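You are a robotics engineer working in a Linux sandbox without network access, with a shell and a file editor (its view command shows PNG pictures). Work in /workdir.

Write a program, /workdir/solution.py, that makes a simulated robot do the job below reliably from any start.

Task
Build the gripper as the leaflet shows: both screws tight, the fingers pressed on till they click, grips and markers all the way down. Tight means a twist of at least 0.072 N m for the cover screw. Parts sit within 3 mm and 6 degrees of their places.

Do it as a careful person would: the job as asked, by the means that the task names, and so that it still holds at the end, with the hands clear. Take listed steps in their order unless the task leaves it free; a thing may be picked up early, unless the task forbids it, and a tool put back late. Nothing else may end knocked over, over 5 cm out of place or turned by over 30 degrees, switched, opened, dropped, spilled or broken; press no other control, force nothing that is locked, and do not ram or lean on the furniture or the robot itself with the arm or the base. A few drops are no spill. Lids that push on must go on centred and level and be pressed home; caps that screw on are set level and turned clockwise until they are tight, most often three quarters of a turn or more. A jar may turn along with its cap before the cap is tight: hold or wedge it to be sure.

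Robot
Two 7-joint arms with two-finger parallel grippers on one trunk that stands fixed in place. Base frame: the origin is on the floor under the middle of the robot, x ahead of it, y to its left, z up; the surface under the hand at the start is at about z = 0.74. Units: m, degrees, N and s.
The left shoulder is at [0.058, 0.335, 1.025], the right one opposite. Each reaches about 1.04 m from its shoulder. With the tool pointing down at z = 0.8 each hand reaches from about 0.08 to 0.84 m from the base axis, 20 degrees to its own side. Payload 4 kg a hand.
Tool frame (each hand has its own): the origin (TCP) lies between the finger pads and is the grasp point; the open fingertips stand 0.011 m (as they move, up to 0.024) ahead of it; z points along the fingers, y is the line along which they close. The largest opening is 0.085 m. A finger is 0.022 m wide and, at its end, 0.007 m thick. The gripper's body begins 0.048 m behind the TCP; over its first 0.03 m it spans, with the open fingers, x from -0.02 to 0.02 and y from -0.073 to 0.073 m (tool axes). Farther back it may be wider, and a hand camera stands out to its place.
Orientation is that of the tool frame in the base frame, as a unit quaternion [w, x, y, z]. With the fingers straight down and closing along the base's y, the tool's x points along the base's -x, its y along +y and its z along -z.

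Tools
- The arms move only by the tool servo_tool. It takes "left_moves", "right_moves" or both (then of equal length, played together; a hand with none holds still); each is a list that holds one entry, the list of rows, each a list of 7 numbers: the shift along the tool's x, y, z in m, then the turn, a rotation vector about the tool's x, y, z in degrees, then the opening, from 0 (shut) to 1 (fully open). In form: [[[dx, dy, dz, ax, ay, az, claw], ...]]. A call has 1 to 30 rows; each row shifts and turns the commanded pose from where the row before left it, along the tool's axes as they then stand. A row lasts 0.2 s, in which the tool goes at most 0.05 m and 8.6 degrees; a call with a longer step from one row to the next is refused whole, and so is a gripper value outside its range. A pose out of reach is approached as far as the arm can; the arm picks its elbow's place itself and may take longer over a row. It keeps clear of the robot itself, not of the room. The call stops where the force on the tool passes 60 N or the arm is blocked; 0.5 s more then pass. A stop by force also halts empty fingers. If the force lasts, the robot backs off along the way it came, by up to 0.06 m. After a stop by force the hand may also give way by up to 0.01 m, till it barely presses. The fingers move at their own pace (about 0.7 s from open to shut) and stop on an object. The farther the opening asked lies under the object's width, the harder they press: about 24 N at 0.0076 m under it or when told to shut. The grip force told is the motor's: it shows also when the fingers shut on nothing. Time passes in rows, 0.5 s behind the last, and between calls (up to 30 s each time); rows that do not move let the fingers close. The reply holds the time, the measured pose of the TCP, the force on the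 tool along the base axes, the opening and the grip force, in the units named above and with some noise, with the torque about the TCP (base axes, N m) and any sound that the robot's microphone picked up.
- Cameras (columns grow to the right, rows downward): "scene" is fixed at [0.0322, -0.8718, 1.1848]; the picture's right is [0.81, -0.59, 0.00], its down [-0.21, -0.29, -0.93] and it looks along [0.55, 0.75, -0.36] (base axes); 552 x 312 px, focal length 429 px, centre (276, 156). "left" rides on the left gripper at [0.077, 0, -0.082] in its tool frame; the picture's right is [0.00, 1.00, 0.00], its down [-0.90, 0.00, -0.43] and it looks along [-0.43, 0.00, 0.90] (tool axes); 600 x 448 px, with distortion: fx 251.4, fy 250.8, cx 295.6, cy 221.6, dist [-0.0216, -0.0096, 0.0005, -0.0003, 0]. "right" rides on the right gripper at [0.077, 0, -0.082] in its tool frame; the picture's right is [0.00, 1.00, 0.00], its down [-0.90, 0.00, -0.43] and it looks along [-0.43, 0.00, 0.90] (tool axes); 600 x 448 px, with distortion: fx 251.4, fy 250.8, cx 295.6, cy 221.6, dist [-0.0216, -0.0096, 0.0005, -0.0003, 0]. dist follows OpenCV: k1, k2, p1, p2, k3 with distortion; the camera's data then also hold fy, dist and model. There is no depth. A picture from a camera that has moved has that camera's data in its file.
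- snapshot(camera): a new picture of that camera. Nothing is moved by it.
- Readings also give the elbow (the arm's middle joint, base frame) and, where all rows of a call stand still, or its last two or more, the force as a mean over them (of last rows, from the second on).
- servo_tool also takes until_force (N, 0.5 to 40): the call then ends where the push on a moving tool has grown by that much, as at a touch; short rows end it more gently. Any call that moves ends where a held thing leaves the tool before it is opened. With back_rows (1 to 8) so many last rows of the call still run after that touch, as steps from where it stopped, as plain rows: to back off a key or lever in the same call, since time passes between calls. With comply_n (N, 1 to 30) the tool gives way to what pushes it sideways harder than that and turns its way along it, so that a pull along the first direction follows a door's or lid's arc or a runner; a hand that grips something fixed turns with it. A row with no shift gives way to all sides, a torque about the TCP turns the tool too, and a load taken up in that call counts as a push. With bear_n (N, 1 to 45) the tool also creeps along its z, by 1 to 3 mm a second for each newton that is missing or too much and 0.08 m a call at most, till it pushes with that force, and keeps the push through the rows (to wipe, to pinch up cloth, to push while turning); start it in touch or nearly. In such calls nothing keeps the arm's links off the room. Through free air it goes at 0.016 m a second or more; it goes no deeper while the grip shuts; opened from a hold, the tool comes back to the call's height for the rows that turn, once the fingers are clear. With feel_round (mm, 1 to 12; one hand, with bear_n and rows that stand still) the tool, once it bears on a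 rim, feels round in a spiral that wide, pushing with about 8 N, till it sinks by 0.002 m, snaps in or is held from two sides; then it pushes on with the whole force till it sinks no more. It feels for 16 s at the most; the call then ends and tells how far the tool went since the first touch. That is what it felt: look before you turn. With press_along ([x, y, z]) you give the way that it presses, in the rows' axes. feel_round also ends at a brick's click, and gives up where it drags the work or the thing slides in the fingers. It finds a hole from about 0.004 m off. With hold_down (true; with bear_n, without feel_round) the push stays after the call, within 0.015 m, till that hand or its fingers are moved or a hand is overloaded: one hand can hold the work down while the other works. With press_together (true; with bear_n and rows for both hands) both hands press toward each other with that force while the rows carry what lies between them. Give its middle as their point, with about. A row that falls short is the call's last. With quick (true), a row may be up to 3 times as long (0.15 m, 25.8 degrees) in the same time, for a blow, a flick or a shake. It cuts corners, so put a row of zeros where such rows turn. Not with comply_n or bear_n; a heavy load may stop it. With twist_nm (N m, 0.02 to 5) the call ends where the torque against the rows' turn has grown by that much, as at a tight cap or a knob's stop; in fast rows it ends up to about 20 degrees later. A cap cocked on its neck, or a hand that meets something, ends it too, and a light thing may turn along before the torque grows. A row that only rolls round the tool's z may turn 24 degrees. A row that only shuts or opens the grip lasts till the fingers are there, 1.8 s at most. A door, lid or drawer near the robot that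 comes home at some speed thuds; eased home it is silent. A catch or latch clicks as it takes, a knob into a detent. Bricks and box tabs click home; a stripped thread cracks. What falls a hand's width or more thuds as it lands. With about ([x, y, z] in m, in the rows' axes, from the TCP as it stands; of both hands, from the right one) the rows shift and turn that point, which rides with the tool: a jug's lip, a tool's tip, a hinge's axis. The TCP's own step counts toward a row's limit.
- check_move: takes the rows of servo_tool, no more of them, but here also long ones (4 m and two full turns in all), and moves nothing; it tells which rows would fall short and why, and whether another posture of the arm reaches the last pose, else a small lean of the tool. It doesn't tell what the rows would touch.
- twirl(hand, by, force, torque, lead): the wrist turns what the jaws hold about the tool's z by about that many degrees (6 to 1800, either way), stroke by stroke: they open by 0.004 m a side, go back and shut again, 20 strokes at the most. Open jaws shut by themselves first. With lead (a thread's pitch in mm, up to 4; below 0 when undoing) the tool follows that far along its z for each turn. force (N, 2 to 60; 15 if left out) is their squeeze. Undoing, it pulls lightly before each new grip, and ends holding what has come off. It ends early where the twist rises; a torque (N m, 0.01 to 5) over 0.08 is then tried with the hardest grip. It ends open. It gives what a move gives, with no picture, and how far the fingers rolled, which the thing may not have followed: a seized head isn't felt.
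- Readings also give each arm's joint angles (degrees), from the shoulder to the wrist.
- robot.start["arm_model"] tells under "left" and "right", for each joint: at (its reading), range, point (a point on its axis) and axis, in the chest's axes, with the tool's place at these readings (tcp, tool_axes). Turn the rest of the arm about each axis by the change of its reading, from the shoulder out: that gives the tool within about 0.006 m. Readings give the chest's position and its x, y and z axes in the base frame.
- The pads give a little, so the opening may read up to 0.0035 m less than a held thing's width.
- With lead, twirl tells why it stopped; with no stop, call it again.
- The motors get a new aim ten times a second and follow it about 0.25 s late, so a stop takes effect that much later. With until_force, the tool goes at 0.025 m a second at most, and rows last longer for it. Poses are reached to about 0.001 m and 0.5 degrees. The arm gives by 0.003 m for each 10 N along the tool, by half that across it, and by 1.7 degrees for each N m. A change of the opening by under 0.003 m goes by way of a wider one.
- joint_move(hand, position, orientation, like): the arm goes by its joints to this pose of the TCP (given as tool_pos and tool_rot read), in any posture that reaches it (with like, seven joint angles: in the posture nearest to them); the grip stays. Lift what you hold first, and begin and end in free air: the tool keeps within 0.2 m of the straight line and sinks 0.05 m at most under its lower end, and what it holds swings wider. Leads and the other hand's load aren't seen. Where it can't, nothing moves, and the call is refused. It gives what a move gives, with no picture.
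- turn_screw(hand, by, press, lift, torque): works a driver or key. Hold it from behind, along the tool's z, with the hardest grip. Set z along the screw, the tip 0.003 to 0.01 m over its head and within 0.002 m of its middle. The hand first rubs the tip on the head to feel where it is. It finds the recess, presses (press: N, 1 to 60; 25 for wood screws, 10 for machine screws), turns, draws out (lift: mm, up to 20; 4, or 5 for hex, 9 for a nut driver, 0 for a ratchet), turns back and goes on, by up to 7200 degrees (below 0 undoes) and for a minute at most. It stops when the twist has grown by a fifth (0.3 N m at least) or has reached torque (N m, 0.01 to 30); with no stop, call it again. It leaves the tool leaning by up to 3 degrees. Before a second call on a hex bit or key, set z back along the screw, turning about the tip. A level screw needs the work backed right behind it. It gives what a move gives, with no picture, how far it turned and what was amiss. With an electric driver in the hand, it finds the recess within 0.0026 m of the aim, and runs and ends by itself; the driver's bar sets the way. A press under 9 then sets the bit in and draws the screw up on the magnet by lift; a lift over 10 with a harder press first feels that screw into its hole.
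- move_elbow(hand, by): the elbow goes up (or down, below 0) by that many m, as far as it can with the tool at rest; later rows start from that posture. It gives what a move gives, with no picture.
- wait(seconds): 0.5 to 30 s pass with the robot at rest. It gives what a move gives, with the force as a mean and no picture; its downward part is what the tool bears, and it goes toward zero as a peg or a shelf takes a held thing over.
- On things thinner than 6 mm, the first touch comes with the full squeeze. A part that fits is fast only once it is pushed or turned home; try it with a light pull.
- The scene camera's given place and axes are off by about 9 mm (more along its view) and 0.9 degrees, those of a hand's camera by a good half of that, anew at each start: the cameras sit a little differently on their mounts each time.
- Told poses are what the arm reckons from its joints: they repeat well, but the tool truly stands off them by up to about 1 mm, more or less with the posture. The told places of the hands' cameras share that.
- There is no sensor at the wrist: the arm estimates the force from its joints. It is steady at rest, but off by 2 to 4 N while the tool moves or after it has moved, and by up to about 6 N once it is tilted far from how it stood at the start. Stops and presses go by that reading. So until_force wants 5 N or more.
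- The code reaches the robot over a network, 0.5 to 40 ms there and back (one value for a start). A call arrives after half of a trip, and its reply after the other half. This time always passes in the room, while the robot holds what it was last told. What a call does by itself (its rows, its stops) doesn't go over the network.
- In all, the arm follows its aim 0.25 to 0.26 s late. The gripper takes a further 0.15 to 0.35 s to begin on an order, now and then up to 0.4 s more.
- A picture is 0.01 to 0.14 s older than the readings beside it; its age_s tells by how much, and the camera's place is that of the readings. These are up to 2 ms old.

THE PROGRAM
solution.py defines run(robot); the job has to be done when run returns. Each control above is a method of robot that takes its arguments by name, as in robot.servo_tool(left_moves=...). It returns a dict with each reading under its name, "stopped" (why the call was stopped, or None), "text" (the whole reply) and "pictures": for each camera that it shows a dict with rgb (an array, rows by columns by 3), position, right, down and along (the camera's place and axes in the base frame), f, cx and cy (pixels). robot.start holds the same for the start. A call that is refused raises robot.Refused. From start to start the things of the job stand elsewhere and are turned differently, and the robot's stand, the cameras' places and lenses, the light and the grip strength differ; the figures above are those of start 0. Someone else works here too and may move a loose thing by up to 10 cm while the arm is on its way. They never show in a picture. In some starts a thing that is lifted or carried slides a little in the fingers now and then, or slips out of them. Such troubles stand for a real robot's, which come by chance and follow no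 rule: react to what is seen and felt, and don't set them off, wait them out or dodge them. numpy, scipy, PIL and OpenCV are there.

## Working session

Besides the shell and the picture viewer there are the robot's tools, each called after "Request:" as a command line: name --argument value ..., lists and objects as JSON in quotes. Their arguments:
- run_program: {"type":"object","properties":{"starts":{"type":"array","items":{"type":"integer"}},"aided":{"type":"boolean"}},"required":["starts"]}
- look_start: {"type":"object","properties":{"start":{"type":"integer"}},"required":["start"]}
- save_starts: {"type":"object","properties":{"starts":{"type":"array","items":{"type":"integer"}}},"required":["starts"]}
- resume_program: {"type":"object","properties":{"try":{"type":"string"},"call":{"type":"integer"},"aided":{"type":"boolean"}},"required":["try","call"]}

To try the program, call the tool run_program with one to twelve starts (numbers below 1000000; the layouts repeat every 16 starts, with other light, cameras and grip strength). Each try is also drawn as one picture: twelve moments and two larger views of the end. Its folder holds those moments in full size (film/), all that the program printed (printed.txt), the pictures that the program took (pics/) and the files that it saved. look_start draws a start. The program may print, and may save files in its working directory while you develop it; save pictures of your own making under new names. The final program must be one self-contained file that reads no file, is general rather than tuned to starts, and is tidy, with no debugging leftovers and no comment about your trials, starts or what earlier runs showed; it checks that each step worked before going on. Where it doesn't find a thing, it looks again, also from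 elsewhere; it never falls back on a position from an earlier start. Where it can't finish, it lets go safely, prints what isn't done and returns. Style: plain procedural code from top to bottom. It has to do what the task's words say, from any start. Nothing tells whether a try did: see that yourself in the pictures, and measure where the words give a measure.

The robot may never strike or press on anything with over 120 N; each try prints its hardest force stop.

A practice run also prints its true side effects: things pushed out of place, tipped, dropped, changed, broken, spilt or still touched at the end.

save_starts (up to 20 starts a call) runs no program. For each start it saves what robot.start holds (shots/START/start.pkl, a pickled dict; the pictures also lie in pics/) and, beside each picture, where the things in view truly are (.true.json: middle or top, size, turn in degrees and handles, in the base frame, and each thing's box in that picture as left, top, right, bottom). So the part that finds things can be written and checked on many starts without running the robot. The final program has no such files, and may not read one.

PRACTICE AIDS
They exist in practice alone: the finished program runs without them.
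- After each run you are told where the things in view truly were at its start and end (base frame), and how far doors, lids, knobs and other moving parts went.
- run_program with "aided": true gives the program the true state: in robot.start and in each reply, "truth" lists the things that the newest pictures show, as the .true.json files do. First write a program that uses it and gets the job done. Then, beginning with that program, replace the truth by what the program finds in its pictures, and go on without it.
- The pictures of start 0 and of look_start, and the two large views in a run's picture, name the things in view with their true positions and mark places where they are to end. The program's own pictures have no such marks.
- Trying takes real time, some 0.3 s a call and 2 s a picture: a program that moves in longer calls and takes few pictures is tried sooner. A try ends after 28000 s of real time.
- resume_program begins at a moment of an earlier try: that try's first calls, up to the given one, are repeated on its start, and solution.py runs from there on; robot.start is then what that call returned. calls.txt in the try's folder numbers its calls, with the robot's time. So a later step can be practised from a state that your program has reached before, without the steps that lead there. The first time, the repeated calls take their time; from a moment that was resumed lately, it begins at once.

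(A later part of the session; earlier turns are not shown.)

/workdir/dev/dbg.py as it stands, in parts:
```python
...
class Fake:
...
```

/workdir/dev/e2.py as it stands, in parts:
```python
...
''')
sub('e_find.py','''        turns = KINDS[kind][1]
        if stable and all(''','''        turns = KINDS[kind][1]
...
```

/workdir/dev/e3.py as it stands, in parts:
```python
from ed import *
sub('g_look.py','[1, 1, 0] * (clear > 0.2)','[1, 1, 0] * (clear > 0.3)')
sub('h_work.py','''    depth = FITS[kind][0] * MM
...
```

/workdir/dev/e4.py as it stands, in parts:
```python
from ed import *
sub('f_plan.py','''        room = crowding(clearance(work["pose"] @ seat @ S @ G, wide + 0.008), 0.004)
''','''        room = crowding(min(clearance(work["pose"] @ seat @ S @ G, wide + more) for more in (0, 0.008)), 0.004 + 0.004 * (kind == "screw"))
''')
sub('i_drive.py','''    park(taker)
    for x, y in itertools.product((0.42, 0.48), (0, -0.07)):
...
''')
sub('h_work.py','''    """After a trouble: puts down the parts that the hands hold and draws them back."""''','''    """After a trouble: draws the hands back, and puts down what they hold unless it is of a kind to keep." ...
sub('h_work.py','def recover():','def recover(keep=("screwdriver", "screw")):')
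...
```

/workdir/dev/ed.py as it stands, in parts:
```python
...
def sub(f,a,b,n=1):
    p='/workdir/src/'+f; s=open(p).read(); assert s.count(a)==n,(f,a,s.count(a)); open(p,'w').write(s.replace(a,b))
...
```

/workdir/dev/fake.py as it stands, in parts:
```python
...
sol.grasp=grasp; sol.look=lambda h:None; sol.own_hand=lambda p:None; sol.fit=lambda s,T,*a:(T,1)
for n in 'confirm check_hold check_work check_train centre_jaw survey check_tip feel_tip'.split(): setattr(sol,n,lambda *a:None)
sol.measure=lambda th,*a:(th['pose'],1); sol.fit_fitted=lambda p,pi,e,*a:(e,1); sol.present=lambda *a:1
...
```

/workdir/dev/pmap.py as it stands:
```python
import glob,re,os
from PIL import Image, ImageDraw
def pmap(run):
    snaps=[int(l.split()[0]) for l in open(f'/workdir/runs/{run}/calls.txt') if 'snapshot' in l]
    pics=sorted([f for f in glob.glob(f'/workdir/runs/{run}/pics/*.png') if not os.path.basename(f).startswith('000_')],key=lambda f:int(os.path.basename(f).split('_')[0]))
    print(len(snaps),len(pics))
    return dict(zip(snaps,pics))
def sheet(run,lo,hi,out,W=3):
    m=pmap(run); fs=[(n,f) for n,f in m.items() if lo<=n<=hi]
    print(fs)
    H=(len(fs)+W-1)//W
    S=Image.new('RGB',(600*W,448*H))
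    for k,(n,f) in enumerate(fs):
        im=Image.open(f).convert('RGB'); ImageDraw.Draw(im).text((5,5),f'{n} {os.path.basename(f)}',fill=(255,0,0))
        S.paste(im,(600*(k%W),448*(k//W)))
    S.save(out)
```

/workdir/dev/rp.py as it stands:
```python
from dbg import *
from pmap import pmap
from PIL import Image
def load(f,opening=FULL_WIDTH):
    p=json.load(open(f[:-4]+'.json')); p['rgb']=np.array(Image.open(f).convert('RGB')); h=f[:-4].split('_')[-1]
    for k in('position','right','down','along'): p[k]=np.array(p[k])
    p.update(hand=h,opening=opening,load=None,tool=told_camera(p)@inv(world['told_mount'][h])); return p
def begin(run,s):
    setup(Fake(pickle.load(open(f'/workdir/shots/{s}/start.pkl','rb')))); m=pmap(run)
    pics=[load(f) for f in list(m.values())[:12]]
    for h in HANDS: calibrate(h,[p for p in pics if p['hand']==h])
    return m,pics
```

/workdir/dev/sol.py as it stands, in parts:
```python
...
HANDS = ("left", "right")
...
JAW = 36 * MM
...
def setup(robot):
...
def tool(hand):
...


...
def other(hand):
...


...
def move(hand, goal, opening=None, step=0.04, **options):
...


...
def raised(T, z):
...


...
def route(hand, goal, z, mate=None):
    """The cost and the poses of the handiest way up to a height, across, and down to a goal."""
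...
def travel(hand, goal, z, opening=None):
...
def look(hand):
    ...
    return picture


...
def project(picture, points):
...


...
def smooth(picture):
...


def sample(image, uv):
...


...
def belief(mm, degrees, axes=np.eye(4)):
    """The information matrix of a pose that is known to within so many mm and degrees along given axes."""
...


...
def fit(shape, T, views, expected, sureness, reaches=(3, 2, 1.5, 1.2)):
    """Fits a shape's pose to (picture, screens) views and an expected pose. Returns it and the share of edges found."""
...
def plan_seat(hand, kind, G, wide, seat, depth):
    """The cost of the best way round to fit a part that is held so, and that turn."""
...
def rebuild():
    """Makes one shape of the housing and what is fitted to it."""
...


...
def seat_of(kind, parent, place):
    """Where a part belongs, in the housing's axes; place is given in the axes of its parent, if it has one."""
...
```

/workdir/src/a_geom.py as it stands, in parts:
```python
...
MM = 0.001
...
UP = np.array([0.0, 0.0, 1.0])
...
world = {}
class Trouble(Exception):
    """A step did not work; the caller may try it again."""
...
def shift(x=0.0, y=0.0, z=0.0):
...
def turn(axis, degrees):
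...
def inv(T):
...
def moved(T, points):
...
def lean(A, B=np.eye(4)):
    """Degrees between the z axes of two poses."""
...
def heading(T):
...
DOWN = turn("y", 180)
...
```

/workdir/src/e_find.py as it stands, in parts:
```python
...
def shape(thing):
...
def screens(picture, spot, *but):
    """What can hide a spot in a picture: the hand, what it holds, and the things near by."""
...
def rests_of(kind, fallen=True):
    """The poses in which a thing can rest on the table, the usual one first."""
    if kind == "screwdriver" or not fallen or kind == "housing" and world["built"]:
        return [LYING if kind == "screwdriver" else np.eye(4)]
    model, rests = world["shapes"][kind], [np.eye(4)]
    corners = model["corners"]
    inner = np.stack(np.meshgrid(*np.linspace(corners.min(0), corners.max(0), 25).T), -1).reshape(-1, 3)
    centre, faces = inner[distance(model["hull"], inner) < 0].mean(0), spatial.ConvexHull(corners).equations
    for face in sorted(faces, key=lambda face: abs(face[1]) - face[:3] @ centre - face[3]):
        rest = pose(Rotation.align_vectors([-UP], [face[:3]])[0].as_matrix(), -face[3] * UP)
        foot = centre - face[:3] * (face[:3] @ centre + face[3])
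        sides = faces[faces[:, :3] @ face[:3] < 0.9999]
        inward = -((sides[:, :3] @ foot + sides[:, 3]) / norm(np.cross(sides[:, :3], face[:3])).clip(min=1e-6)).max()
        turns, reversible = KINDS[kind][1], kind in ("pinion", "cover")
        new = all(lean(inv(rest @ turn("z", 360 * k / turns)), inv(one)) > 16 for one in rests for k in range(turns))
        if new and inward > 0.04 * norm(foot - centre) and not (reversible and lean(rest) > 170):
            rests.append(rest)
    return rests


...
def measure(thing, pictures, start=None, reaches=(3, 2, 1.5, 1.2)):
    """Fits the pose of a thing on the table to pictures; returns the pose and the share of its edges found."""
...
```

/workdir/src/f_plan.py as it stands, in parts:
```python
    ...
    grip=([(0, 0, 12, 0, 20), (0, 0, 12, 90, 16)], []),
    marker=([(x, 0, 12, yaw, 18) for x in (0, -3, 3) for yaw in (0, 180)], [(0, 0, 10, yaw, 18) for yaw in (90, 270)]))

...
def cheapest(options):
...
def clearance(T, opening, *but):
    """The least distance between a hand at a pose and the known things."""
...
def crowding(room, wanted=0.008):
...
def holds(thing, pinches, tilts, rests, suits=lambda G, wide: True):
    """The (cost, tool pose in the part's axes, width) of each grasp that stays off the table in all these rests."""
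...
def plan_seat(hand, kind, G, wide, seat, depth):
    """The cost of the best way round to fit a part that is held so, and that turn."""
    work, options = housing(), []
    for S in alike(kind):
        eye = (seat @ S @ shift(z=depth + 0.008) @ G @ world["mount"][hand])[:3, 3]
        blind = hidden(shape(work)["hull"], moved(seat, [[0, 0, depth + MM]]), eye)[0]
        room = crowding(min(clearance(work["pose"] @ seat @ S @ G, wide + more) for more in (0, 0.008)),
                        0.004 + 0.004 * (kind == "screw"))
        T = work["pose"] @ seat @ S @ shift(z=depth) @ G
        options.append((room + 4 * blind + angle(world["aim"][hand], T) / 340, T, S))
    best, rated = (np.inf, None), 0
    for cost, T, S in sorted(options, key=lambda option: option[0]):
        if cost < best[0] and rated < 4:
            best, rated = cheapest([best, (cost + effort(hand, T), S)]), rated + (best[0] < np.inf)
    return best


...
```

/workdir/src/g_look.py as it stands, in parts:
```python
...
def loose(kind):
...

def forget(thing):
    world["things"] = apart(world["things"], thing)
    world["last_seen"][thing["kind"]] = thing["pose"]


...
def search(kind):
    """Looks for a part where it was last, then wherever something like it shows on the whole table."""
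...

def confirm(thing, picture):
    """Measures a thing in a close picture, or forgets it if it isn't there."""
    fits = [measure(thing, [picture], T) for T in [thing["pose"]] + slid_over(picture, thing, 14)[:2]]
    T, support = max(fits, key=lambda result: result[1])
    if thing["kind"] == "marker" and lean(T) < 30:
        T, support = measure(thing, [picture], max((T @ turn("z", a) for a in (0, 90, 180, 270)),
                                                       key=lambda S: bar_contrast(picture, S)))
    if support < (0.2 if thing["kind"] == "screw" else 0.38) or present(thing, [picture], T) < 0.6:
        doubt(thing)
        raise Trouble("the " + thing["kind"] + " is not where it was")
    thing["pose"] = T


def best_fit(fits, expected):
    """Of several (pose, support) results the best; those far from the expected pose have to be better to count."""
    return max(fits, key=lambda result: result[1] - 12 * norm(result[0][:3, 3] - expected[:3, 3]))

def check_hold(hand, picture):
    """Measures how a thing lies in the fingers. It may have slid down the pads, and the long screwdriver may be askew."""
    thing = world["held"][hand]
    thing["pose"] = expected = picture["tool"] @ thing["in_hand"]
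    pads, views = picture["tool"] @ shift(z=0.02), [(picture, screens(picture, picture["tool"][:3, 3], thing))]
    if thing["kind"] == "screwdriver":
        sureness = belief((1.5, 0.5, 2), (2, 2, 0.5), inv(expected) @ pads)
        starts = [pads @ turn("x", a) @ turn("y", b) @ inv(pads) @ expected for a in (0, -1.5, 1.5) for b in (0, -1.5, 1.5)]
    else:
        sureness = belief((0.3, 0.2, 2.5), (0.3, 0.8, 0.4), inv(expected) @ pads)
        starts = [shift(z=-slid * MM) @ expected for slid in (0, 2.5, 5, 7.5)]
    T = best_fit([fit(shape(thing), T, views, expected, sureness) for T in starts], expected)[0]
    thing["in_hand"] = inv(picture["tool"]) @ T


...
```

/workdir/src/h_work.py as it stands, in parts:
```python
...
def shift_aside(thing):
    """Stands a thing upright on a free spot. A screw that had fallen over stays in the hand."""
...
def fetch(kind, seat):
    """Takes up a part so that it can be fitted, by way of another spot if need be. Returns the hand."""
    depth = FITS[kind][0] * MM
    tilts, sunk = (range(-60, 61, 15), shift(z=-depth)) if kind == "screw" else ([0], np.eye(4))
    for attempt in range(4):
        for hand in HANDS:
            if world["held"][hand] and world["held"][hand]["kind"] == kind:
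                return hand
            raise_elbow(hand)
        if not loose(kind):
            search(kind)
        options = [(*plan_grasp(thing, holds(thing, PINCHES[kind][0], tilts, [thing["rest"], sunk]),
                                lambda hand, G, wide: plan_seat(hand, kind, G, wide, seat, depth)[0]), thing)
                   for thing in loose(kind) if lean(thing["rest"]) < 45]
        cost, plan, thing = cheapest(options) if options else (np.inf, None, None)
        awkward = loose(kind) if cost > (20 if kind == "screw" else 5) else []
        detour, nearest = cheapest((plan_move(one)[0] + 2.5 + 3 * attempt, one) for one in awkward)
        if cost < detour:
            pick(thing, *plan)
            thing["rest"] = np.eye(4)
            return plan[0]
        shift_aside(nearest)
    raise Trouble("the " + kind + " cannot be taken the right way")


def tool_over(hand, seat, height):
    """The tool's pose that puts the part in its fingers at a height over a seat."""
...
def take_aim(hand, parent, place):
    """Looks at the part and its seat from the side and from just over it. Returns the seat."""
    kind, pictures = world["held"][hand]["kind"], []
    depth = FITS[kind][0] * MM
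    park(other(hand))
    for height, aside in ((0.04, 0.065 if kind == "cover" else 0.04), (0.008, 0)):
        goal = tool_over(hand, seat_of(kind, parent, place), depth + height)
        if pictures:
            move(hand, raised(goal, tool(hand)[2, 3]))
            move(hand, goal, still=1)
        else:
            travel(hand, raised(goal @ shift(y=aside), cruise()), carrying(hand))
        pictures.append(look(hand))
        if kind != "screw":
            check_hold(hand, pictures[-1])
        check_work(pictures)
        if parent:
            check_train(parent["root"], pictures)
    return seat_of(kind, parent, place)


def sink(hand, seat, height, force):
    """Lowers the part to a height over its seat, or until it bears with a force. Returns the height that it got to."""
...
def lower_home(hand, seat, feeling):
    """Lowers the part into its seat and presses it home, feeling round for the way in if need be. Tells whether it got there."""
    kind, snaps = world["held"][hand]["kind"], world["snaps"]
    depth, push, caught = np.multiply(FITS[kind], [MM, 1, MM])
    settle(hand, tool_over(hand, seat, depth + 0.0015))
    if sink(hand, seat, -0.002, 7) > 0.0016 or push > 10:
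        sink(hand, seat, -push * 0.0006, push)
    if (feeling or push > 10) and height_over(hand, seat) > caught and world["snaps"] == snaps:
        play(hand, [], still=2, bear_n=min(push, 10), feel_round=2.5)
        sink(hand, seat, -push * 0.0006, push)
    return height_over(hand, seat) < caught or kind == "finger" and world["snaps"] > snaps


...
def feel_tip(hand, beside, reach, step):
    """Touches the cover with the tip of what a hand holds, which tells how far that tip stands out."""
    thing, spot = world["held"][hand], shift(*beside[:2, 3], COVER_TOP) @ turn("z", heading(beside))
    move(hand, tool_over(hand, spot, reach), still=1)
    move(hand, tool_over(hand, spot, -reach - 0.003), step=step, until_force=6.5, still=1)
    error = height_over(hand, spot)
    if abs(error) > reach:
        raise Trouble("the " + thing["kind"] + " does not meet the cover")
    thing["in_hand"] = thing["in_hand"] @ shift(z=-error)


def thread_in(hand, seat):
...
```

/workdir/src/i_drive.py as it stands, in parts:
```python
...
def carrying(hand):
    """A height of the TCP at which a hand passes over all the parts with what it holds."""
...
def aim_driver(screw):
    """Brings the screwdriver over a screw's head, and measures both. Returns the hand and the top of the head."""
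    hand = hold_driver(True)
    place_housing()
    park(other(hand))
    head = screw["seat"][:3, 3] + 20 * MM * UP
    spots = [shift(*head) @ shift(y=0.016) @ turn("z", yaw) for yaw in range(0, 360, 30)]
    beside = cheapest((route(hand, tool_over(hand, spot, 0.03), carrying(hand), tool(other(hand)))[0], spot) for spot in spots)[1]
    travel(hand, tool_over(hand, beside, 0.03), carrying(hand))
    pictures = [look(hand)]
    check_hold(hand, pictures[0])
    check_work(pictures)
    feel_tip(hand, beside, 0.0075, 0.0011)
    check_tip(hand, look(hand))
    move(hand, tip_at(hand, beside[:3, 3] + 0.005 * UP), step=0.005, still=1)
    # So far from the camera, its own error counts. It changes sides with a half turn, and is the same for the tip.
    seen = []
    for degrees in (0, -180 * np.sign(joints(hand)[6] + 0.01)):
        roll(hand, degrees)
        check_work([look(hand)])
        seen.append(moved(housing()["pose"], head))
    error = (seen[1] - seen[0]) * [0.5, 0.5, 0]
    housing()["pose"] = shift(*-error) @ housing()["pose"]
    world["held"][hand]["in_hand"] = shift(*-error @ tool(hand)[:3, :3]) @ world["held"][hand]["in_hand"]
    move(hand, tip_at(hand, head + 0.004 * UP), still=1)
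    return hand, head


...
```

```bash
cd /workdir/dev; cp -r ../src src_053; python - <<'E'
from ed import *
sub('e_find.py','kind in ("pinion", "cover")','kind in ("pinion", "cover", "grip", "marker")')
sub('g_look.py','''def confirm(thing, picture):''','''def on_its_head(picture, top):
    """Tells whether the top of a grip or a marker, at a pose, shows the dark socket that belongs underneath."""
    spots = moved(top, np.array([[(0.6, 0, 0), (6.2, 8, 0), (-6.2, 8, 0), (6.2, -8, 0), (-6.2, -8, 0)]]) * MM)
    centre, *rim = sample(smooth(picture), project(picture, spots))[0].mean(1)
    return centre < 0.62 * min(rim)


def confirm(thing, picture):''')
sub('g_look.py','''        raise Trouble("the " + thing["kind"] + " is not where it was")
    thing["pose"] = T
''','''        raise Trouble("the " + thing["kind"] + " is not where it was")
    top = shift(z=shape(thing)["corners"][:, 2].max())
    if thing["kind"] in ("grip", "marker") and lean(T) < 30 and on_its_head(picture, T @ top):
        T, thing["rest"] = (S @ top @ turn("x", 180) for S in (T, thing["rest"]))
    thing["pose"] = T
''')
sub('g_look.py','''def check_hold(hand, picture):
    """Measures how a thing lies in the fingers. It may have slid down the pads, and the long screwdriver may be askew."""''',
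'''def check_hold(hand, picture, way=DOWN):
    """Measures how a thing lies in the fingers. It may have slid some way along the pads, and the long screwdriver may be askew."""''')
sub('g_look.py','[shift(z=-slid * MM) @ expected for slid','[shift(*way * slid * MM) @ expected for slid')
sub('f_plan.py','for x in (0, -3, 3) for yaw in (0, 180)]','for x in (-4, 4) for yaw in (0, 180)]')
sub('f_plan.py','''        room = crowding(min(clearance(work["pose"] @ seat @ S @ G, wide + more) for more in (0, 0.008)),
                        0.004 + 0.004 * (kind == "screw"))''','''        room = min(clearance(work["pose"] @ seat @ S @ G, wide + more) for more in (0, 0.008)) - 0.002 * (kind == "marker")''')
sub('f_plan.py','options.append((room + 4 * blind +','options.append((crowding(room, 0.004 + 0.004 * (kind == "screw")) + 4 * blind +')
sub('h_work.py','''    forget(thing)
    move(hand, shift(z=0.02) @ world["aim"][hand], step=0.007)''','''    forget(thing)
    thing.pop("seat", None)
    move(hand, shift(z=0.02) @ world["aim"][hand], step=0.007)''')
sub('h_work.py','''        if not loose(kind):
            search(kind)
        options = [(*plan_grasp''','''        for misfit in [thing for thing in loose(kind) if "seat" in thing]:
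            shift_aside(misfit)
        if not loose(kind):
            search(kind)
        options = [(*plan_grasp''')
sub('h_work.py','''            move(hand, raised(goal, tool(hand)[2, 3]))
            move(hand, goal, still=1)
''','''            move(hand, raised(goal, tool(hand)[2, 3]))
            move(hand, shift(z=0.027 * (kind == "marker")) @ goal, still=1)
            if kind == "marker" and move(hand, goal, step=0.004, until_force=8, still=1):
                raise Trouble("the fingers do not get past the grip")
''')
sub('h_work.py','''        sink(hand, seat, -push * 0.0006, push)
    return height_over''','''        sink(hand, seat, -push * 0.0006, push)
    if kind == "marker":
        check_hold(hand, look(hand), UP)
    return height_over''')
sub('h_work.py','''    """Touches the cover with the tip of what a hand holds, which tells how far that tip stands out."""''','''    """Touches the cover with the tip of what a hand holds. Returns by how much more than was thought that tip stands out."""''')
sub('h_work.py','''    thing["in_hand"] = thing["in_hand"] @ shift(z=-error)
''','''    thing["in_hand"] = thing["in_hand"] @ shift(z=-error)
    return error
''')
sub('i_drive.py','''    beside = cheapest((route(hand, tool_over(hand, spot, 0.03), carrying(hand), tool(other(hand)))[0], spot) for spot in spots)[1]
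    travel(hand, tool_over(hand, beside, 0.03), carrying(hand))''','''    beside = cheapest((route(hand, tool_over(hand, spot, 0.033), carrying(hand), tool(other(hand)))[0], spot) for spot in spots)[1]
    travel(hand, tool_over(hand, beside, 0.033), carrying(hand))''')
sub('i_drive.py','''    feel_tip(hand, beside, 0.0075, 0.0011)
''','''    driver = world["held"][hand]
    sight = driver["in_hand"][:3, 3] - world["mount"][hand][:3, 3]
    further = feel_tip(hand, beside, 0.015, 0.0012)
    driver["in_hand"] = shift(*sight[:2] / sight[2] * further) @ driver["in_hand"]
''')
sub('i_drive.py','''    world["held"][hand]["in_hand"] = shift(*-error @ tool(hand)[:3, :3]) @ world["held"][hand]["in_hand"]''','''    driver["in_hand"] = shift(*-error @ tool(hand)[:3, :3]) @ driver["in_hand"]''')
E
grep -n "^UP\|^DOWN\|UP, DOWN" ../src/a_geom.py; sed -i "s/centre_jaw survey check_tip feel_tip'.split(): setattr(sol,n,lambda \*a:None)/centre_jaw survey check_tip feel_tip'.split(): setattr(sol,n,lambda *a:0)/" fake.py; cd ..; python build.py; cd dev
(timeout 200 python fake.py 0 1 2 3 4 5 6 7 > /tmp/f1.txt 2>&1 &) ; python - <<'E'
from rp import *
m,_=begin('053_start32',32)
# marker hold: before / after riding up
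p=load(m[666],.0165); th=dict(kind='marker',rest=np.eye(4),wide=.0165); world['held']['left']=th; p['load']=th
best=[]
for yaw in (0,180):
  for x in (-3,0,3):
    G=[g for c,g,w in holds(th,[(x,0,12,yaw,18)],[0],[np.eye(4)])][0]; th['in_hand']=inv(G)
    T,s=fit(shape(th),p['tool']@inv(G),[(p,screens(p,p['tool'][:3,3],th))],p['tool']@inv(G),belief((2,.2,2.5),(.3,.8,.4)))
    print(yaw,x,inv(G)[:3,3]*1e3,(inv(p['tool'])@T)[:3,3]*1e3,round(s,2)); best.append((s,inv(p['tool'])@T))
H=max(best,key=lambda b:b[0])[1]
for n in (663,666,672,674):
    p=load(m[n],.0165); p['load']=th; th['in_hand']=H; check_hold('left',p,UP); print(n,th['in_hand'][:3,3]*1e3)
world['held']['left']=None
for n in (680,682):
    p=load(m[n],.026); t=dict(kind='marker',rest=np.eye(4),pose=shift(.33767,-.22639,.7394)@turn('z',39.7)); world['things']=[t]
    try: confirm(t,p); print(n,lean(t['pose']),lean(t['rest']),t['rest'][2,3])
    except Trouble as e: print(e)
for n in (618,646,650,655,685,700,716,732,748,837):
    p=load(m[n],.04); T=p['tool']; kind='grip' if n==618 else 'marker'; t=dict(kind=kind,rest=np.eye(4)); world['things']=[t]
    t['pose']=max([measure(t,[p],shift(*T[:2,3],.739)@turn('z',heading(T)+y)@shift(x*MM)) for y in(0,90) for x in(0,3,-3)],key=lambda r:r[1])[0]
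    confirm(t,p); top=t['pose']@shift(z=shape(t)['corners'][:,2].max()); print(n,round(lean(t['pose'])),sample(smooth(p),project(p,moved(top, np.array([[(0.6, 0, 0), (6.2, 8, 0), (-6.2, 8, 0), (6.2, -8, 0), (-6.2, -8, 0)]]) * MM)))[0].mean(1))
m,_=begin('053_start33',33)
for n in (661,663,665,667):
    p=load(m[n]); t=dict(kind='grip',rest=np.eye(4),pose=shift(.90414,.0877,.7393)@turn('z',28.6)); world['things']=[t]
    confirm(t,p); top=t['pose']@shift(z=.0239); print(n,round(lean(t['pose'])),sample(smooth(p),project(p,moved(top, np.array([[(0.6, 0, 0), (6.2, 8, 0), (-6.2, 8, 0), (6.2, -8, 0), (-6.2, -8, 0)]]) * MM)))[0].mean(1))
E
```

```text
19:UP = np.array([0.0, 0.0, 1.0])
93:DOWN = turn("y", 180)
2082 lines
186 186
0 -3 [-3.    0.   30.41] [-2.87  0.05 29.17] 0.44
0 0 [ 0.    0.   30.41] [ 0.87  0.04 30.15] 0.68
0 3 [ 3.    0.   30.41] [ 3.98  0.02 28.86] 0.97
180 -3 [ 3.   -0.   30.41] [ 3.96  0.02 28.87] 0.87
180 0 [ 0.    0.   30.41] [ 0.9   0.03 29.86] 0.68
180 3 [-3.    0.   30.41] [-3.03  0.04 29.78] 0.5
663 [ 3.83  0.   28.86]
666 [ 4.04  0.02 28.89]
672 [ 4.43 -0.02 20.95]
674 [ 4.4  -0.01 20.98]
680 179.29652824133134 180.0 0.0181
682 177.81054343813227 180.0 0.0181
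618 0 [ 62.85  46.64 105.8   47.71  98.28]
646 0 [182.37 159.61 156.45 168.49 180.88]
650 1 [185.4  144.7  153.95 167.93 169.54]
655 0 [196.55 182.16 189.71 182.6  193.27]
685 0 [198.62 176.73 184.38 180.13 185.4 ]
700 0 [210.81 193.31 207.36 181.27 193.  ]
716 1 [196.38 179.18 190.52 171.92 178.38]
732 0 [217.41 184.54 199.54 188.21 187.43]
748 0 [190.66 169.51 178.59 160.61 168.01]
837 0 [206.76 186.5  200.53 169.48 182.22]
378 378
661 1 [36.67 77.98 34.5  78.76 94.06]
663 1 [37.45 95.86 38.07 88.41 70.84]
665 0 [ 46.7  110.15  51.84 102.99  93.6 ]
667 0 [36.35 81.5  34.92 86.12 62.18]
```

```bash
cd /workdir/dev; pkill -f fake.py; python - <<'E'
from ed import *
sub('g_look.py','def check_hold(hand, picture, way=DOWN):','def check_hold(hand, picture, way=-UP):')
E
cd ..; python build.py; cd dev; cat /tmp/f1.txt | tail -3
(timeout 250 python fake.py 0 1 2 3 4 5 6 7 > /tmp/f1.txt 2>&1 &) ; timeout 250 python fake.py 8 9 10 11 12 13 14 15 > /tmp/f2.txt 2>&1; sleep 10; grep -hv "Fitted\|Tightened" /tmp/f1.txt /tmp/f2.txt
```

```text
2082 lines
  890 s  Trying again: the marker cannot be taken the right way
  966 s  Trying again: the marker cannot be taken the right way
 1043 s  Trying again: the marker cannot be taken the right way
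 1119 s  Trying again: the marker cannot be taken the right way
 1195 s  Trying again: the marker cannot be taken the right way
 1271 s  Trying again: the marker cannot be taken the right way
 1347 s  Trying again: the marker cannot be taken the right way
0 116s sim 1424 tilt15|q[-32.  98.  24.]|q[-34.  79.  11.]|FAILED Trouble('the marker cannot be taken the right way')<module> build insist add fetch
  900 s  Trying again: the marker cannot be taken the right way
  976 s  Trying again: the marker cannot be taken the right way
 1052 s  Trying again: the marker cannot be taken the right way
 1128 s  Trying again: the marker cannot be taken the right way
 1204 s  Trying again: the marker cannot be taken the right way
 1281 s  Trying again: the marker cannot be taken the right way
 1357 s  Trying again: the marker cannot be taken the right way
8 128s sim 1433 q[  0.  62. -49.]|q[ -4.  85. -43.]|tilt15|FAILED Trouble('the marker cannot be taken the right way')<module> build insist add fetch
```

```bash
cd /workdir/dev; pkill -f fake.py; sed -n '/^def hand_solids/,/^def make_shapes/p' ../src/c_shapes.py; sed -n '/^def gap/,/^def /p' ../src/c_shapes.py; grep -n "finger=" -A4 ../src/c_shapes.py; cat > t_m.py <<'E'
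from rp import *
setup(Fake(pickle.load(open('/workdir/shots/32/start.pkl','rb'))))
work=dict(kind='housing',pose=shift(.329,-.08,.739)@turn('z',90),rest=np.eye(4)); world['things']=[work]
B=world['built']
def put(kind,parent,place):
    p=dict(kind=kind,seat=seat_of(kind,parent,place),root=parent['root'] if parent else len(B)); B.append(p); return p
sv=put('servo',None,shift(z=8.05*MM)); put('pinion',sv,shift(z=34.1*MM))
racks=[put('rack',None,turn('z',y)@shift(-JAW,0,42.3*MM)) for y in (0,180)]
put('cover',None,shift(z=52.7*MM))
fs=[put('finger',r,shift(z=19.4*MM)) for r in racks]
for f in fs: put('grip',f,shift(2.23*MM,0,36*MM))
rebuild()
th=dict(kind='marker',rest=np.eye(4))
for f,yaw in zip(fs,(0,180)):
  seat=seat_of('marker',f,shift(-21.1*MM,0,13.6*MM)@turn('z',yaw))
  for x in (-6,-4,-3,0,3,4,6):
    for y in (0,180):
        c,G,w=holds(th,[(x,0,12,y,18)],[0],[np.eye(4),np.eye(4)])[0]
        print(yaw,x,y,c,[round(clearance(work['pose']@seat@G,w+more)*1e3,1) for more in (0,.008)],[round(plan_seat(h,'marker',G,w,seat,.009)[0],1) for h in HANDS])
E
timeout 60 python t_m.py
```

```text
def hand_solids(opening, grown=0.0):
    """Both pads first, then the rest of the fingers, the body and the camera."""
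    y, tip, g = opening / 2 / MM, fingertip(opening) / MM, grown
    crank = np.arcsin((y - 5.7) / 57.5) - np.arcsin(37 / 57.5)
    elbow = 30.6 + 31.5 * np.cos(crank) + 3.8 * np.sin(crank), -83.5 - 31.5 * np.sin(crank) - 3.8 * np.cos(crank)
    pad = box(-11 - g, 11 + g, y - g, y + 7.5 + g, tip - 37.5, tip + g)
    back = prism(rect(-8 - g, 8 + g, y + 1, y + 15 + g), tip - 46, tip - 9 + g, rect(-7.5 - g, 7.5 + g, y + 1, y + 12 + g))
    linkage = [link(13.5 + g, y + 7.5, tip - 44.5, y + 25.5, tip - 51, 6.5 + g), link(13.5 + g, y + 25.5, tip - 51, *elbow, 6 + g),
               link(19.5 + g, 13.2, -77.5, y + 7.5, tip - 44.5, 6 + g)]
    return around([pad]) + around([back] + linkage) + [box(-30 - g, 30 + g, -40, 40, -140, -57 + g), box(-62, 40, -45, 45, -220, -100)]


def hand_shape(opening):
    """The hand with its camera and wrist, for keeping clear of things."""
    return outside_of_hand(round(min(opening, FULL_WIDTH) / MM * 2) / 2 * MM)


@functools.lru_cache(None)
def outside_of_hand(opening):
    solids, points = hand_solids(opening) + [box(30, 102, -24, 24, -135, -70), box(-48, 48, -48, 48, -340, -220)], []
    for solid in solids:
        low, high = solid[:4], solid[4:]
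        for a, b in ((low, high), (low, np.roll(low, 1, 0)), (high, np.roll(high, 1, 0)), (high, np.roll(high, 2, 0))):
            steps = np.linspace(0, 1, int(norm(b - a).max() / (0.005 if len(points) < 8 else 0.016)) + 2)
            points.append((a + (b - a) * steps[:, None, None]).reshape(-1, 3))
    return dict(solids=solids, hull=hull_of(solids), corners=np.unique(np.round(np.concatenate(points), 6), axis=0))


def pads_shape(opening):
    """The two pads as the hand's own camera sees them: dark faces, cut corners and a light strip on the side."""
    y, tip = opening / 2 / MM, fingertip(opening) / MM
    outline = np.array([[10.9, -37.4], [10.9, -3.4], [7.5, 0], [-7.5, 0], [-10.9, -3.4], [-10.9, -37.4]]) + [0, tip]
    pad = prism(outline, y + 0.15, y + 6.83)[:, [0, 2, 1]]
    strip = ring(rect(y + 1.57, y + 6.83, tip - 37.4, tip - 3.4), 10.9)[:, [2, 0, 1]]
    shape = shape_of([pad, pad * [1, -1, 1]], [strip, strip * [1, -1, 1]], step=0.7)
    return only(shape, (shape["points"][:, 0] < 10.8 * MM) | (np.abs(shape["points"][:, 1]) > (y + 0.2) * MM))
def gap(A, T, B, far=0.03):
    """About the least distance, up to far, between shape B and shape A at pose T in B's axes."""
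    least = far
    for points, other_shape in ((moved(T, A["corners"]), B), (moved(inv(T), B["corners"]), A)):
        corners = other_shape["corners"]
        points = points[((points > corners.min(0) - far) & (points < corners.max(0) + far)).all(1)]
        if len(points):
            least = min(least, distance(other_shape["hull"], points).min())
    return least


def hidden(hull, points, eye):
167:        finger=shape_of([box(-8.55, 8.55, -8.5, 8.5, 0, 13.7), prism(rect(-8.55, 8.55, -8.5, 8.5), 13.7, 36, rect(-4, 8.55, -8.5, 8.5)),
168-                         *capped(-1.8, 6.26, -6, 6, 36, 54, 1.2), box(-30, -8.55, -7, 7, 9.2, 13.6),
169-                         box(-24.6, -17.6, -3.5, 3.5, 13.6, 22)]),
170-        grip=shape_of(capped(-8, 8, -10, 10, 0, 23.9, 2)),
171-        marker=shape_of([box(-9, 9, -9, 9, 0, 18.1)], [ring(rect(-7.16, 7.16, -7.16, 7.16), 18.1),
0 -6 0 0.0 [np.float64(1.2), np.float64(3.7)] [inf, inf]
0 -6 180 0.0 [np.float64(1.2), np.float64(3.7)] [inf, inf]
0 -4 0 0.0 [np.float64(0.5), np.float64(3.4)] [inf, inf]
0 -4 180 0.0 [np.float64(0.5), np.float64(3.4)] [inf, inf]
0 -3 0 0.0 [np.float64(0.5), np.float64(3.4)] [inf, inf]
0 -3 180 0.0 [np.float64(0.5), np.float64(3.4)] [inf, inf]
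0 0 0 0.0 [np.float64(0.5), np.float64(2.8)] [inf, inf]
0 0 180 0.0 [np.float64(0.5), np.float64(2.8)] [inf, inf]
0 3 0 0.0 [np.float64(0.5), np.float64(1.8)] [inf, inf]
0 3 180 0.0 [np.float64(0.5), np.float64(1.8)] [inf, inf]
0 4 0 0.0 [np.float64(0.3), np.float64(1.8)] [inf, inf]
0 4 180 0.0 [np.float64(0.3), np.float64(1.8)] [inf, inf]
0 6 0 0.0 [np.float64(-1.0), np.float64(1.8)] [inf, inf]
0 6 180 0.0 [np.float64(-1.0), np.float64(1.8)] [inf, inf]
180 -6 0 0.0 [np.float64(-1.0), np.float64(1.8)] [inf, inf]
180 -6 180 0.0 [np.float64(-1.0), np.float64(1.8)] [inf, inf]
180 -4 0 0.0 [np.float64(0.3), np.float64(1.8)] [inf, inf]
180 -4 180 0.0 [np.float64(0.3), np.float64(1.8)] [inf, inf]
180 -3 0 0.0 [np.float64(0.5), np.float64(1.8)] [inf, inf]
180 -3 180 0.0 [np.float64(0.5), np.float64(1.8)] [inf, inf]
180 0 0 0.0 [np.float64(0.5), np.float64(2.8)] [inf, inf]
180 0 180 0.0 [np.float64(0.5), np.float64(2.8)] [inf, inf]
180 3 0 0.0 [np.float64(0.5), np.float64(3.4)] [inf, inf]
180 3 180 0.0 [np.float64(0.5), np.float64(3.4)] [inf, inf]
180 4 0 0.0 [np.float64(0.5), np.float64(3.4)] [inf, inf]
180 4 180 0.0 [np.float64(0.5), np.float64(3.4)] [inf, inf]
180 6 0 0.0 [np.float64(1.2), np.float64(3.7)] [inf, inf]
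180 6 180 0.0 [np.float64(1.2), np.float64(3.7)] [inf, inf]
```

```bash
cd /workdir/dev; python - <<'E'
s=open('t_m.py').read()
s=s[:s.index("for f,yaw in zip(fs")]+'''
seat=seat_of('marker',fs[0],shift(-21.1*MM,0,13.6*MM))
for z in (12,13,14,15):
  for x in (-6,-5,-4,0,4,5):
    c,G,w=holds(th,[(x,0,z,0,18)],[0],[np.eye(4),np.eye(4)])[0]
    print(z,x,c,[round(float(clearance(work['pose']@seat@G,w+more)*1e3),1) for more in (-.0015,0,.008)])
'''
open('t_m2.py','w').write(s)
E
timeout 60 python t_m2.py
```

```text
12 -6 0.0 [1.2, 1.2, 3.7]
12 -5 0.0 [0.5, 0.5, 3.6]
12 -4 0.0 [0.0, 0.5, 3.4]
12 0 0.0 [0.0, 0.5, 2.8]
12 4 0.0 [-0.3, 0.3, 1.8]
12 5 0.0 [-0.7, -0.7, 1.8]
13 -6 0.0 [1.8, 1.8, 4.4]
13 -5 0.0 [0.9, 0.9, 4.1]
13 -4 0.0 [0.7, 0.9, 4.1]
13 0 0.0 [0.7, 0.9, 3.3]
13 4 0.0 [-0.3, 0.3, 2.5]
13 5 0.0 [-0.7, -0.7, 2.5]
14 -6 0.0 [1.9, 1.8, 5.1]
14 -5 0.0 [1.9, 1.8, 4.4]
14 -4 0.0 [1.4, 1.8, 3.7]
14 0 0.0 [1.2, 1.7, 3.1]
14 4 0.0 [-0.3, 0.3, 2.3]
14 5 0.0 [-0.7, -0.7, 2.3]
15 -6 0.0 [2.9, 2.8, 5.3]
15 -5 0.0 [2.6, 2.6, 5.1]
15 -4 0.0 [2.1, 2.6, 4.4]
15 0 0.0 [1.8, 2.5, 2.1]
15 4 0.0 [-0.3, 0.3, 1.9]
15 5 0.0 [-0.7, -0.7, 1.9]
```

```bash
cd /workdir/dev; python - <<'E'
from ed import *
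sub('f_plan.py','[(x, 0, 12, yaw, 18) for x in (-4, 4) for yaw in (0, 180)]','[(x, 0, 14.5, yaw, 18) for x in (-5, 5) for yaw in (0, 180)]')
sub('f_plan.py',' for more in (0, 0.008)) - 0.002 * (kind == "marker")',' for more in (0, 0.008))')
E
cd ..; python build.py; cd dev
(timeout 70 python fake.py 0 1 2 > /tmp/f1.txt 2>&1 &) ; timeout 70 python fake.py 8 9 10 > /tmp/f2.txt 2>&1; sleep 2; grep -hv "Fitted\|Tightened" /tmp/f1.txt /tmp/f2.txt; nproc
```

```text
2082 lines
0 19s sim 874 tilt15|q[-22.  98. -22.]|q[-31.  79.  -8.]
1 24s sim 895 tilt13|tilt14|q[-18.  73.  47.]|q[-9. 92.  1.]|tilt15|tilt15|tilt60
8 18s sim 856 q[-32.  61.  85.]|q[-30.  84.  64.]|tilt15
9 17s sim 817 tilt15|q[-19. 100. -25.]|q[-43.  84.  39.]
10 22s sim 861 tilt14|tilt12|q[-17.  90. -43.]|q[-20.  71. -54.]|tilt15|tilt15
2
```

Request:
run_program --starts '[48,49]'

```text
start 48: the program ran to its end; ended at 1024 s after 586 calls; force stops 0; side effects: none; picture: runs/055_start48/film.png
truly, at the start (base frame, m): gripper housing middle [0.379, -0.022, 0.764], turned 112.0 degrees; servo middle [0.588, 0.138, 0.762], turned -103.0 degrees; pinion middle [0.499, -0.485, 0.745], turned -69.0 degrees; jaw rack middle [0.777, 0.074, 0.757], turned -170.0 degrees; jaw rack middle [0.662, -0.314, 0.757], turned 35.0 degrees; slotted cover middle [0.545, 0.012, 0.744], turned -86.0 degrees; finger grip middle [0.391, 0.105, 0.75], turned -43.0 degrees; finger marker middle [0.421, -0.133, 0.747], turned -39.0 degrees; finger grip middle [0.626, -0.111, 0.752], turned 95.0 degrees; finger marker middle [0.683, -0.192, 0.749], turned -16.0 degrees; cover screw middle [0.592, -0.263, 0.75], turned -119.0 degrees; cover screw middle [0.572, -0.146, 0.75], turned 37.0 degrees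; gripper finger middle [0.726, 0.247, 0.765], turned -105.0 degrees; gripper finger middle [0.562, -0.194, 0.767], turned -118.0 degrees; leaflet middle [0.867, -0.183, 0.873], turned -90.0 degrees; cross screwdriver middle [0.641, -0.448, 0.755], turned 177.0 degrees
truly, at the end (base frame, m): gripper housing middle [0.331, -0.034, 0.764], turned 90.0 degrees; jaw rack middle [0.325, -0.027, 0.797], turned -90.0 degrees; jaw rack middle [0.337, -0.042, 0.797], turned 89.0 degrees; slotted cover middle [0.33, -0.034, 0.795], turned -90.0 degrees; finger grip middle [0.391, 0.105, 0.75], turned -43.0 degrees; finger marker middle [0.421, -0.133, 0.747], turned -39.0 degrees; finger grip middle [0.626, -0.111, 0.752], turned 95.0 degrees; finger marker middle [0.683, -0.192, 0.749], turned -16.0 degrees; cover screw middle [0.331, -0.094, 0.797], turned 47.0 degrees; gripper finger middle [0.726, 0.247, 0.765], turned -105.0 degrees; gripper finger middle [0.562, -0.194, 0.767], turned -118.0 degrees; cross screwdriver middle [0.642, -0.449, 0.755], turned 177.0 degrees; rover battery middle [0.509, -0.68, 0.753], turned -90.0 degrees; rover deck middle [0.649, -0.655, 0.748], turned -90.0 degrees
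  123 s  Fitted: servo
  161 s  Fitted: pinion
  193 s  Fitted: rack
  260 s  Fitted: rack
  299 s  Fitted: cover
  372 s  Fitted: screw
  420 s  Fitted: screw
  436 s  Trying again: the screwdriver slipped out of the fingers
  802 s  Trying again: the screwdriver does not get the screw home
  850 s  Trying again: the screwdriver does not get the screw home
  984 s  Stopped: the screwdriver does not get the screw home
Not done: fit a finger, fit a finger, fit a grip, fit a grip, fit a marker, fit a marker, tighten a screw, tighten a screw

start 49: the program ran to its end; ended at 1695 s after 943 calls; force stops 0; side effects: none; picture: runs/055_start49/film.png
truly, at the start (base frame, m): gripper housing middle [0.496, -0.165, 0.766], turned 170.0 degrees; servo middle [0.621, 0.095, 0.762], turned -140.0 degrees; pinion middle [0.723, 0.033, 0.745], turned -114.0 degrees; jaw rack middle [0.652, -0.097, 0.757], turned -13.0 degrees; jaw rack middle [0.55, -0.452, 0.757], turned 65.0 degrees; slotted cover middle [0.492, 0.11, 0.744], turned -64.0 degrees; finger grip middle [0.905, 0.089, 0.752], turned -150.0 degrees; finger marker middle [0.624, -0.212, 0.749], turned -138.0 degrees; finger grip middle [0.729, -0.065, 0.752], turned 90.0 degrees; finger marker middle [0.742, -0.224, 0.749], turned 114.0 degrees; cover screw middle [0.643, -0.052, 0.75], turned 102.0 degrees; gripper finger middle [0.756, -0.28, 0.767], turned 44.0 degrees; gripper finger middle [0.687, 0.161, 0.767], turned -73.0 degrees; cross screwdriver middle [0.738, -0.442, 0.755], turned -156.0 degrees; rover battery middle [0.559, -0.63, 0.753], turned -90.0 degrees; rover deck middle [0.699, -0.605, 0.748], turned -90.0 degrees
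truly, at the end (base frame, m): gripper housing middle [0.384, -0.02, 0.764], turned -95.0 degrees; slotted cover middle [0.384, -0.02, 0.795], turned -95.0 degrees; finger grip middle [0.381, -0.055, 0.848], turned 85.0 degrees; finger marker middle [0.389, 0.034, 0.823], turned -95.0 degrees; finger grip middle [0.387, 0.011, 0.848], turned 84.0 degrees; finger marker middle [0.379, -0.077, 0.823], turned -94.0 degrees; cover screw middle [0.389, 0.039, 0.793], turned 29.0 degrees; gripper finger middle [0.38, -0.068, 0.827], turned 85.0 degrees; gripper finger middle [0.388, 0.024, 0.827], turned -95.0 degrees; rover battery middle [0.559, -0.63, 0.753], turned -90.0 degrees; cross screwdriver middle [0.739, -0.443, 0.755], turned -153.0 degrees; rover deck middle [0.699, -0.605, 0.748], turned -90.0 degrees; gear motor middle [0.559, -0.741, 0.751], turned 90.0 degrees; rover wheel middle [0.646, -0.741, 0.772], turned 0.0 degrees
  138 s  Trying again: the servo does not sit right
  157 s  Trying again: the servo slipped out of the fingers
  284 s  Fitted: servo
  304 s  Trying again: the arm cannot get there
  306 s  Could not draw back: the arm cannot get there
  306 s  Trying again: the arm cannot get there
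  352 s  Fitted: pinion
  387 s  Fitted: rack
  556 s  Fitted: rack
  599 s  Fitted: cover
  671 s  Fitted: screw
  716 s  Fitted: screw
  986 s  Tightened: screw
 1208 s  Trying again: the screwdriver does not get the screw home
 1255 s  Tightened: screw
 1328 s  Fitted: finger
 1401 s  Fitted: finger
 1479 s  Fitted: grip
 1557 s  Fitted: grip
 1564 s  Trying again: the marker needs another grasp
 1571 s  Trying again: the marker needs another grasp
 1633 s  Fitted: marker
 1691 s  Fitted: marker
The gripper is built.
```

```bash
cd /workdir; cp solution.py dev/final_b.py; cd dev; python - <<'E'
from pmap import *
L=[l.split() for l in open('/workdir/runs/055_start48/calls.txt')]
print(' '.join(f'{l[0]}:{l[1]}' for l in L if l[3]=='snapshot' and float(l[1])>410))
print(' '.join(f'{l[0]}:{l[1]}{l[3][0] if l[3]!="servo_tool" else ""}' for l in L if float(l[1])>500))
ns=[int(l[0]) for l in L if l[3]=='snapshot' and float(l[1])>500]
sheet('055_start48',ns[0],ns[-1],'../v/s48.png',W=4)
E
```

```text
294:424.1 297:428.1 307:441.6 309:445.0 311:447.6 313:450.5 315:456.8 318:461.0 327:472.5 329:476.0 336:491.5 339:498.0 342:500.6 344:507.8 473:804.7 476:812.3 479:814.9 481:822.8 499:853.7 502:860.4 505:863.0 507:871.1 572:996.2 574:998.8 581:1014.2
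341:500.6 342:500.6s 343:507.8 344:507.8s 345:510.7 346:517.2 347:519.1 348:520.1 349:521.0 350:521.9 351:522.8 352:529.8 353:532.7 354:539.2 355:541.1 356:542.0 357:543.0 358:543.9 359:551.3 360:553.8 361:560.3 362:562.2 363:563.1 364:572.3 365:574.8 366:581.3 367:583.2 368:584.1 369:585.0 370:585.9 371:593.4 372:595.8 373:602.4 374:604.3 375:605.2 376:606.1 377:607.0 378:607.9 379:615.4 380:617.8 381:624.3 382:626.2 383:627.1 384:635.5 385:638.8 386:645.3 387:647.2 388:648.1 389:650.7 390:652.3 391:653.9 392:655.4 393:657.0 394:658.6 395:660.1 396:661.7 397:663.3 398:664.9 399:670.8 400:671.7 401:672.6 402:675.2 403:676.7 404:678.3 405:679.9 406:681.5 407:683.0 408:684.6 409:686.2 410:687.7 411:689.3 412:695.8 413:697.7 414:698.6 415:699.5 416:700.5 417:701.4 418:704.6 419:706.2 420:707.8 421:709.4 422:710.9 423:712.5 424:714.1 425:715.6 426:717.2 427:718.8 428:720.4 429:726.9 430:728.8 431:729.7 432:732.3 433:733.8 434:735.4 435:737.0 436:738.5 437:740.1 438:741.7 439:743.3 440:744.8 441:746.4 442:752.9 443:754.8 444:755.8 445:758.3 446:759.9 447:761.5 448:763.0 449:764.6 450:766.2 451:767.7 452:769.3 453:770.9 454:772.5 455:778.4 456:779.4 457:780.3 458:782.9 459:784.5 460:786.1 461:787.6 462:789.2 463:790.8 464:792.3 465:793.9 466:795.5 467:797.0 468:798.6 469:799.7 470:801.7 471:802.6 472:804.7 473:804.7s 474:808.5 475:812.3 476:812.3s 477:813.9 478:814.8 479:814.9s 480:822.8 481:822.8s 482:826.1 483:829.8 484:830.7 485:833.3 486:834.8 487:836.4 488:838.0 489:839.5 490:841.1 491:842.7 492:844.2 493:845.8 494:847.4 495:848.5 496:850.4 497:851.5 498:853.7 499:853.7s 500:856.9 501:860.4 502:860.4s 503:862.1 504:863.0 505:863.0s 506:871.1 507:871.1s 508:874.4 509:878.1 510:879.0 511:879.9 512:880.9 513:881.8 514:882.7 515:885.2 516:886.8 517:888.4 518:890.0 519:891.5 520:893.1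 521:894.7 522:896.2 523:897.8 524:899.4 525:905.3 526:906.2 527:909.6 528:911.2 529:912.8 530:914.4 531:915.9 532:917.5 533:919.1 534:920.6 535:922.2 536:923.8 537:925.4 538:931.9 539:933.8 540:934.7 541:937.3 542:938.8 543:940.4 544:942.0 545:943.5 546:945.1 547:946.7 548:948.3 549:949.8 550:951.4 551:953.0 552:959.5 553:961.4 554:962.3 555:964.9 556:966.5 557:968.0 558:969.6 559:971.2 560:972.8 561:974.3 562:975.9 563:977.5 564:979.0 565:980.6 566:981.7 567:983.6 568:984.5 569:986.4m 570:991.1 571:996.2 572:996.2s 573:998.8 574:998.8s 575:1002.3 576:1003.8 577:1005.1 578:1006.9 579:1010.0 580:1014.2 581:1014.2s 582:1015.3 583:1017.8 584:1018.9 585:1020.2 586:1024.2
86 86
[(342, '/workdir/runs/055_start48/pics/381_left.png'), (344, '/workdir/runs/055_start48/pics/383_left.png'), (473, '/workdir/runs/055_start48/pics/520_left.png'), (476, '/workdir/runs/055_start48/pics/523_left.png'), (479, '/workdir/runs/055_start48/pics/526_left.png'), (481, '/workdir/runs/055_start48/pics/529_left.png'), (499, '/workdir/runs/055_start48/pics/547_left.png'), (502, '/workdir/runs/055_start48/pics/550_left.png'), (505, '/workdir/runs/055_start48/pics/553_left.png'), (507, '/workdir/runs/055_start48/pics/556_left.png'), (572, '/workdir/runs/055_start48/pics/623_left.png'), (574, '/workdir/runs/055_start48/pics/625_right.png'), (581, '/workdir/runs/055_start48/pics/632_right.png')]
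```

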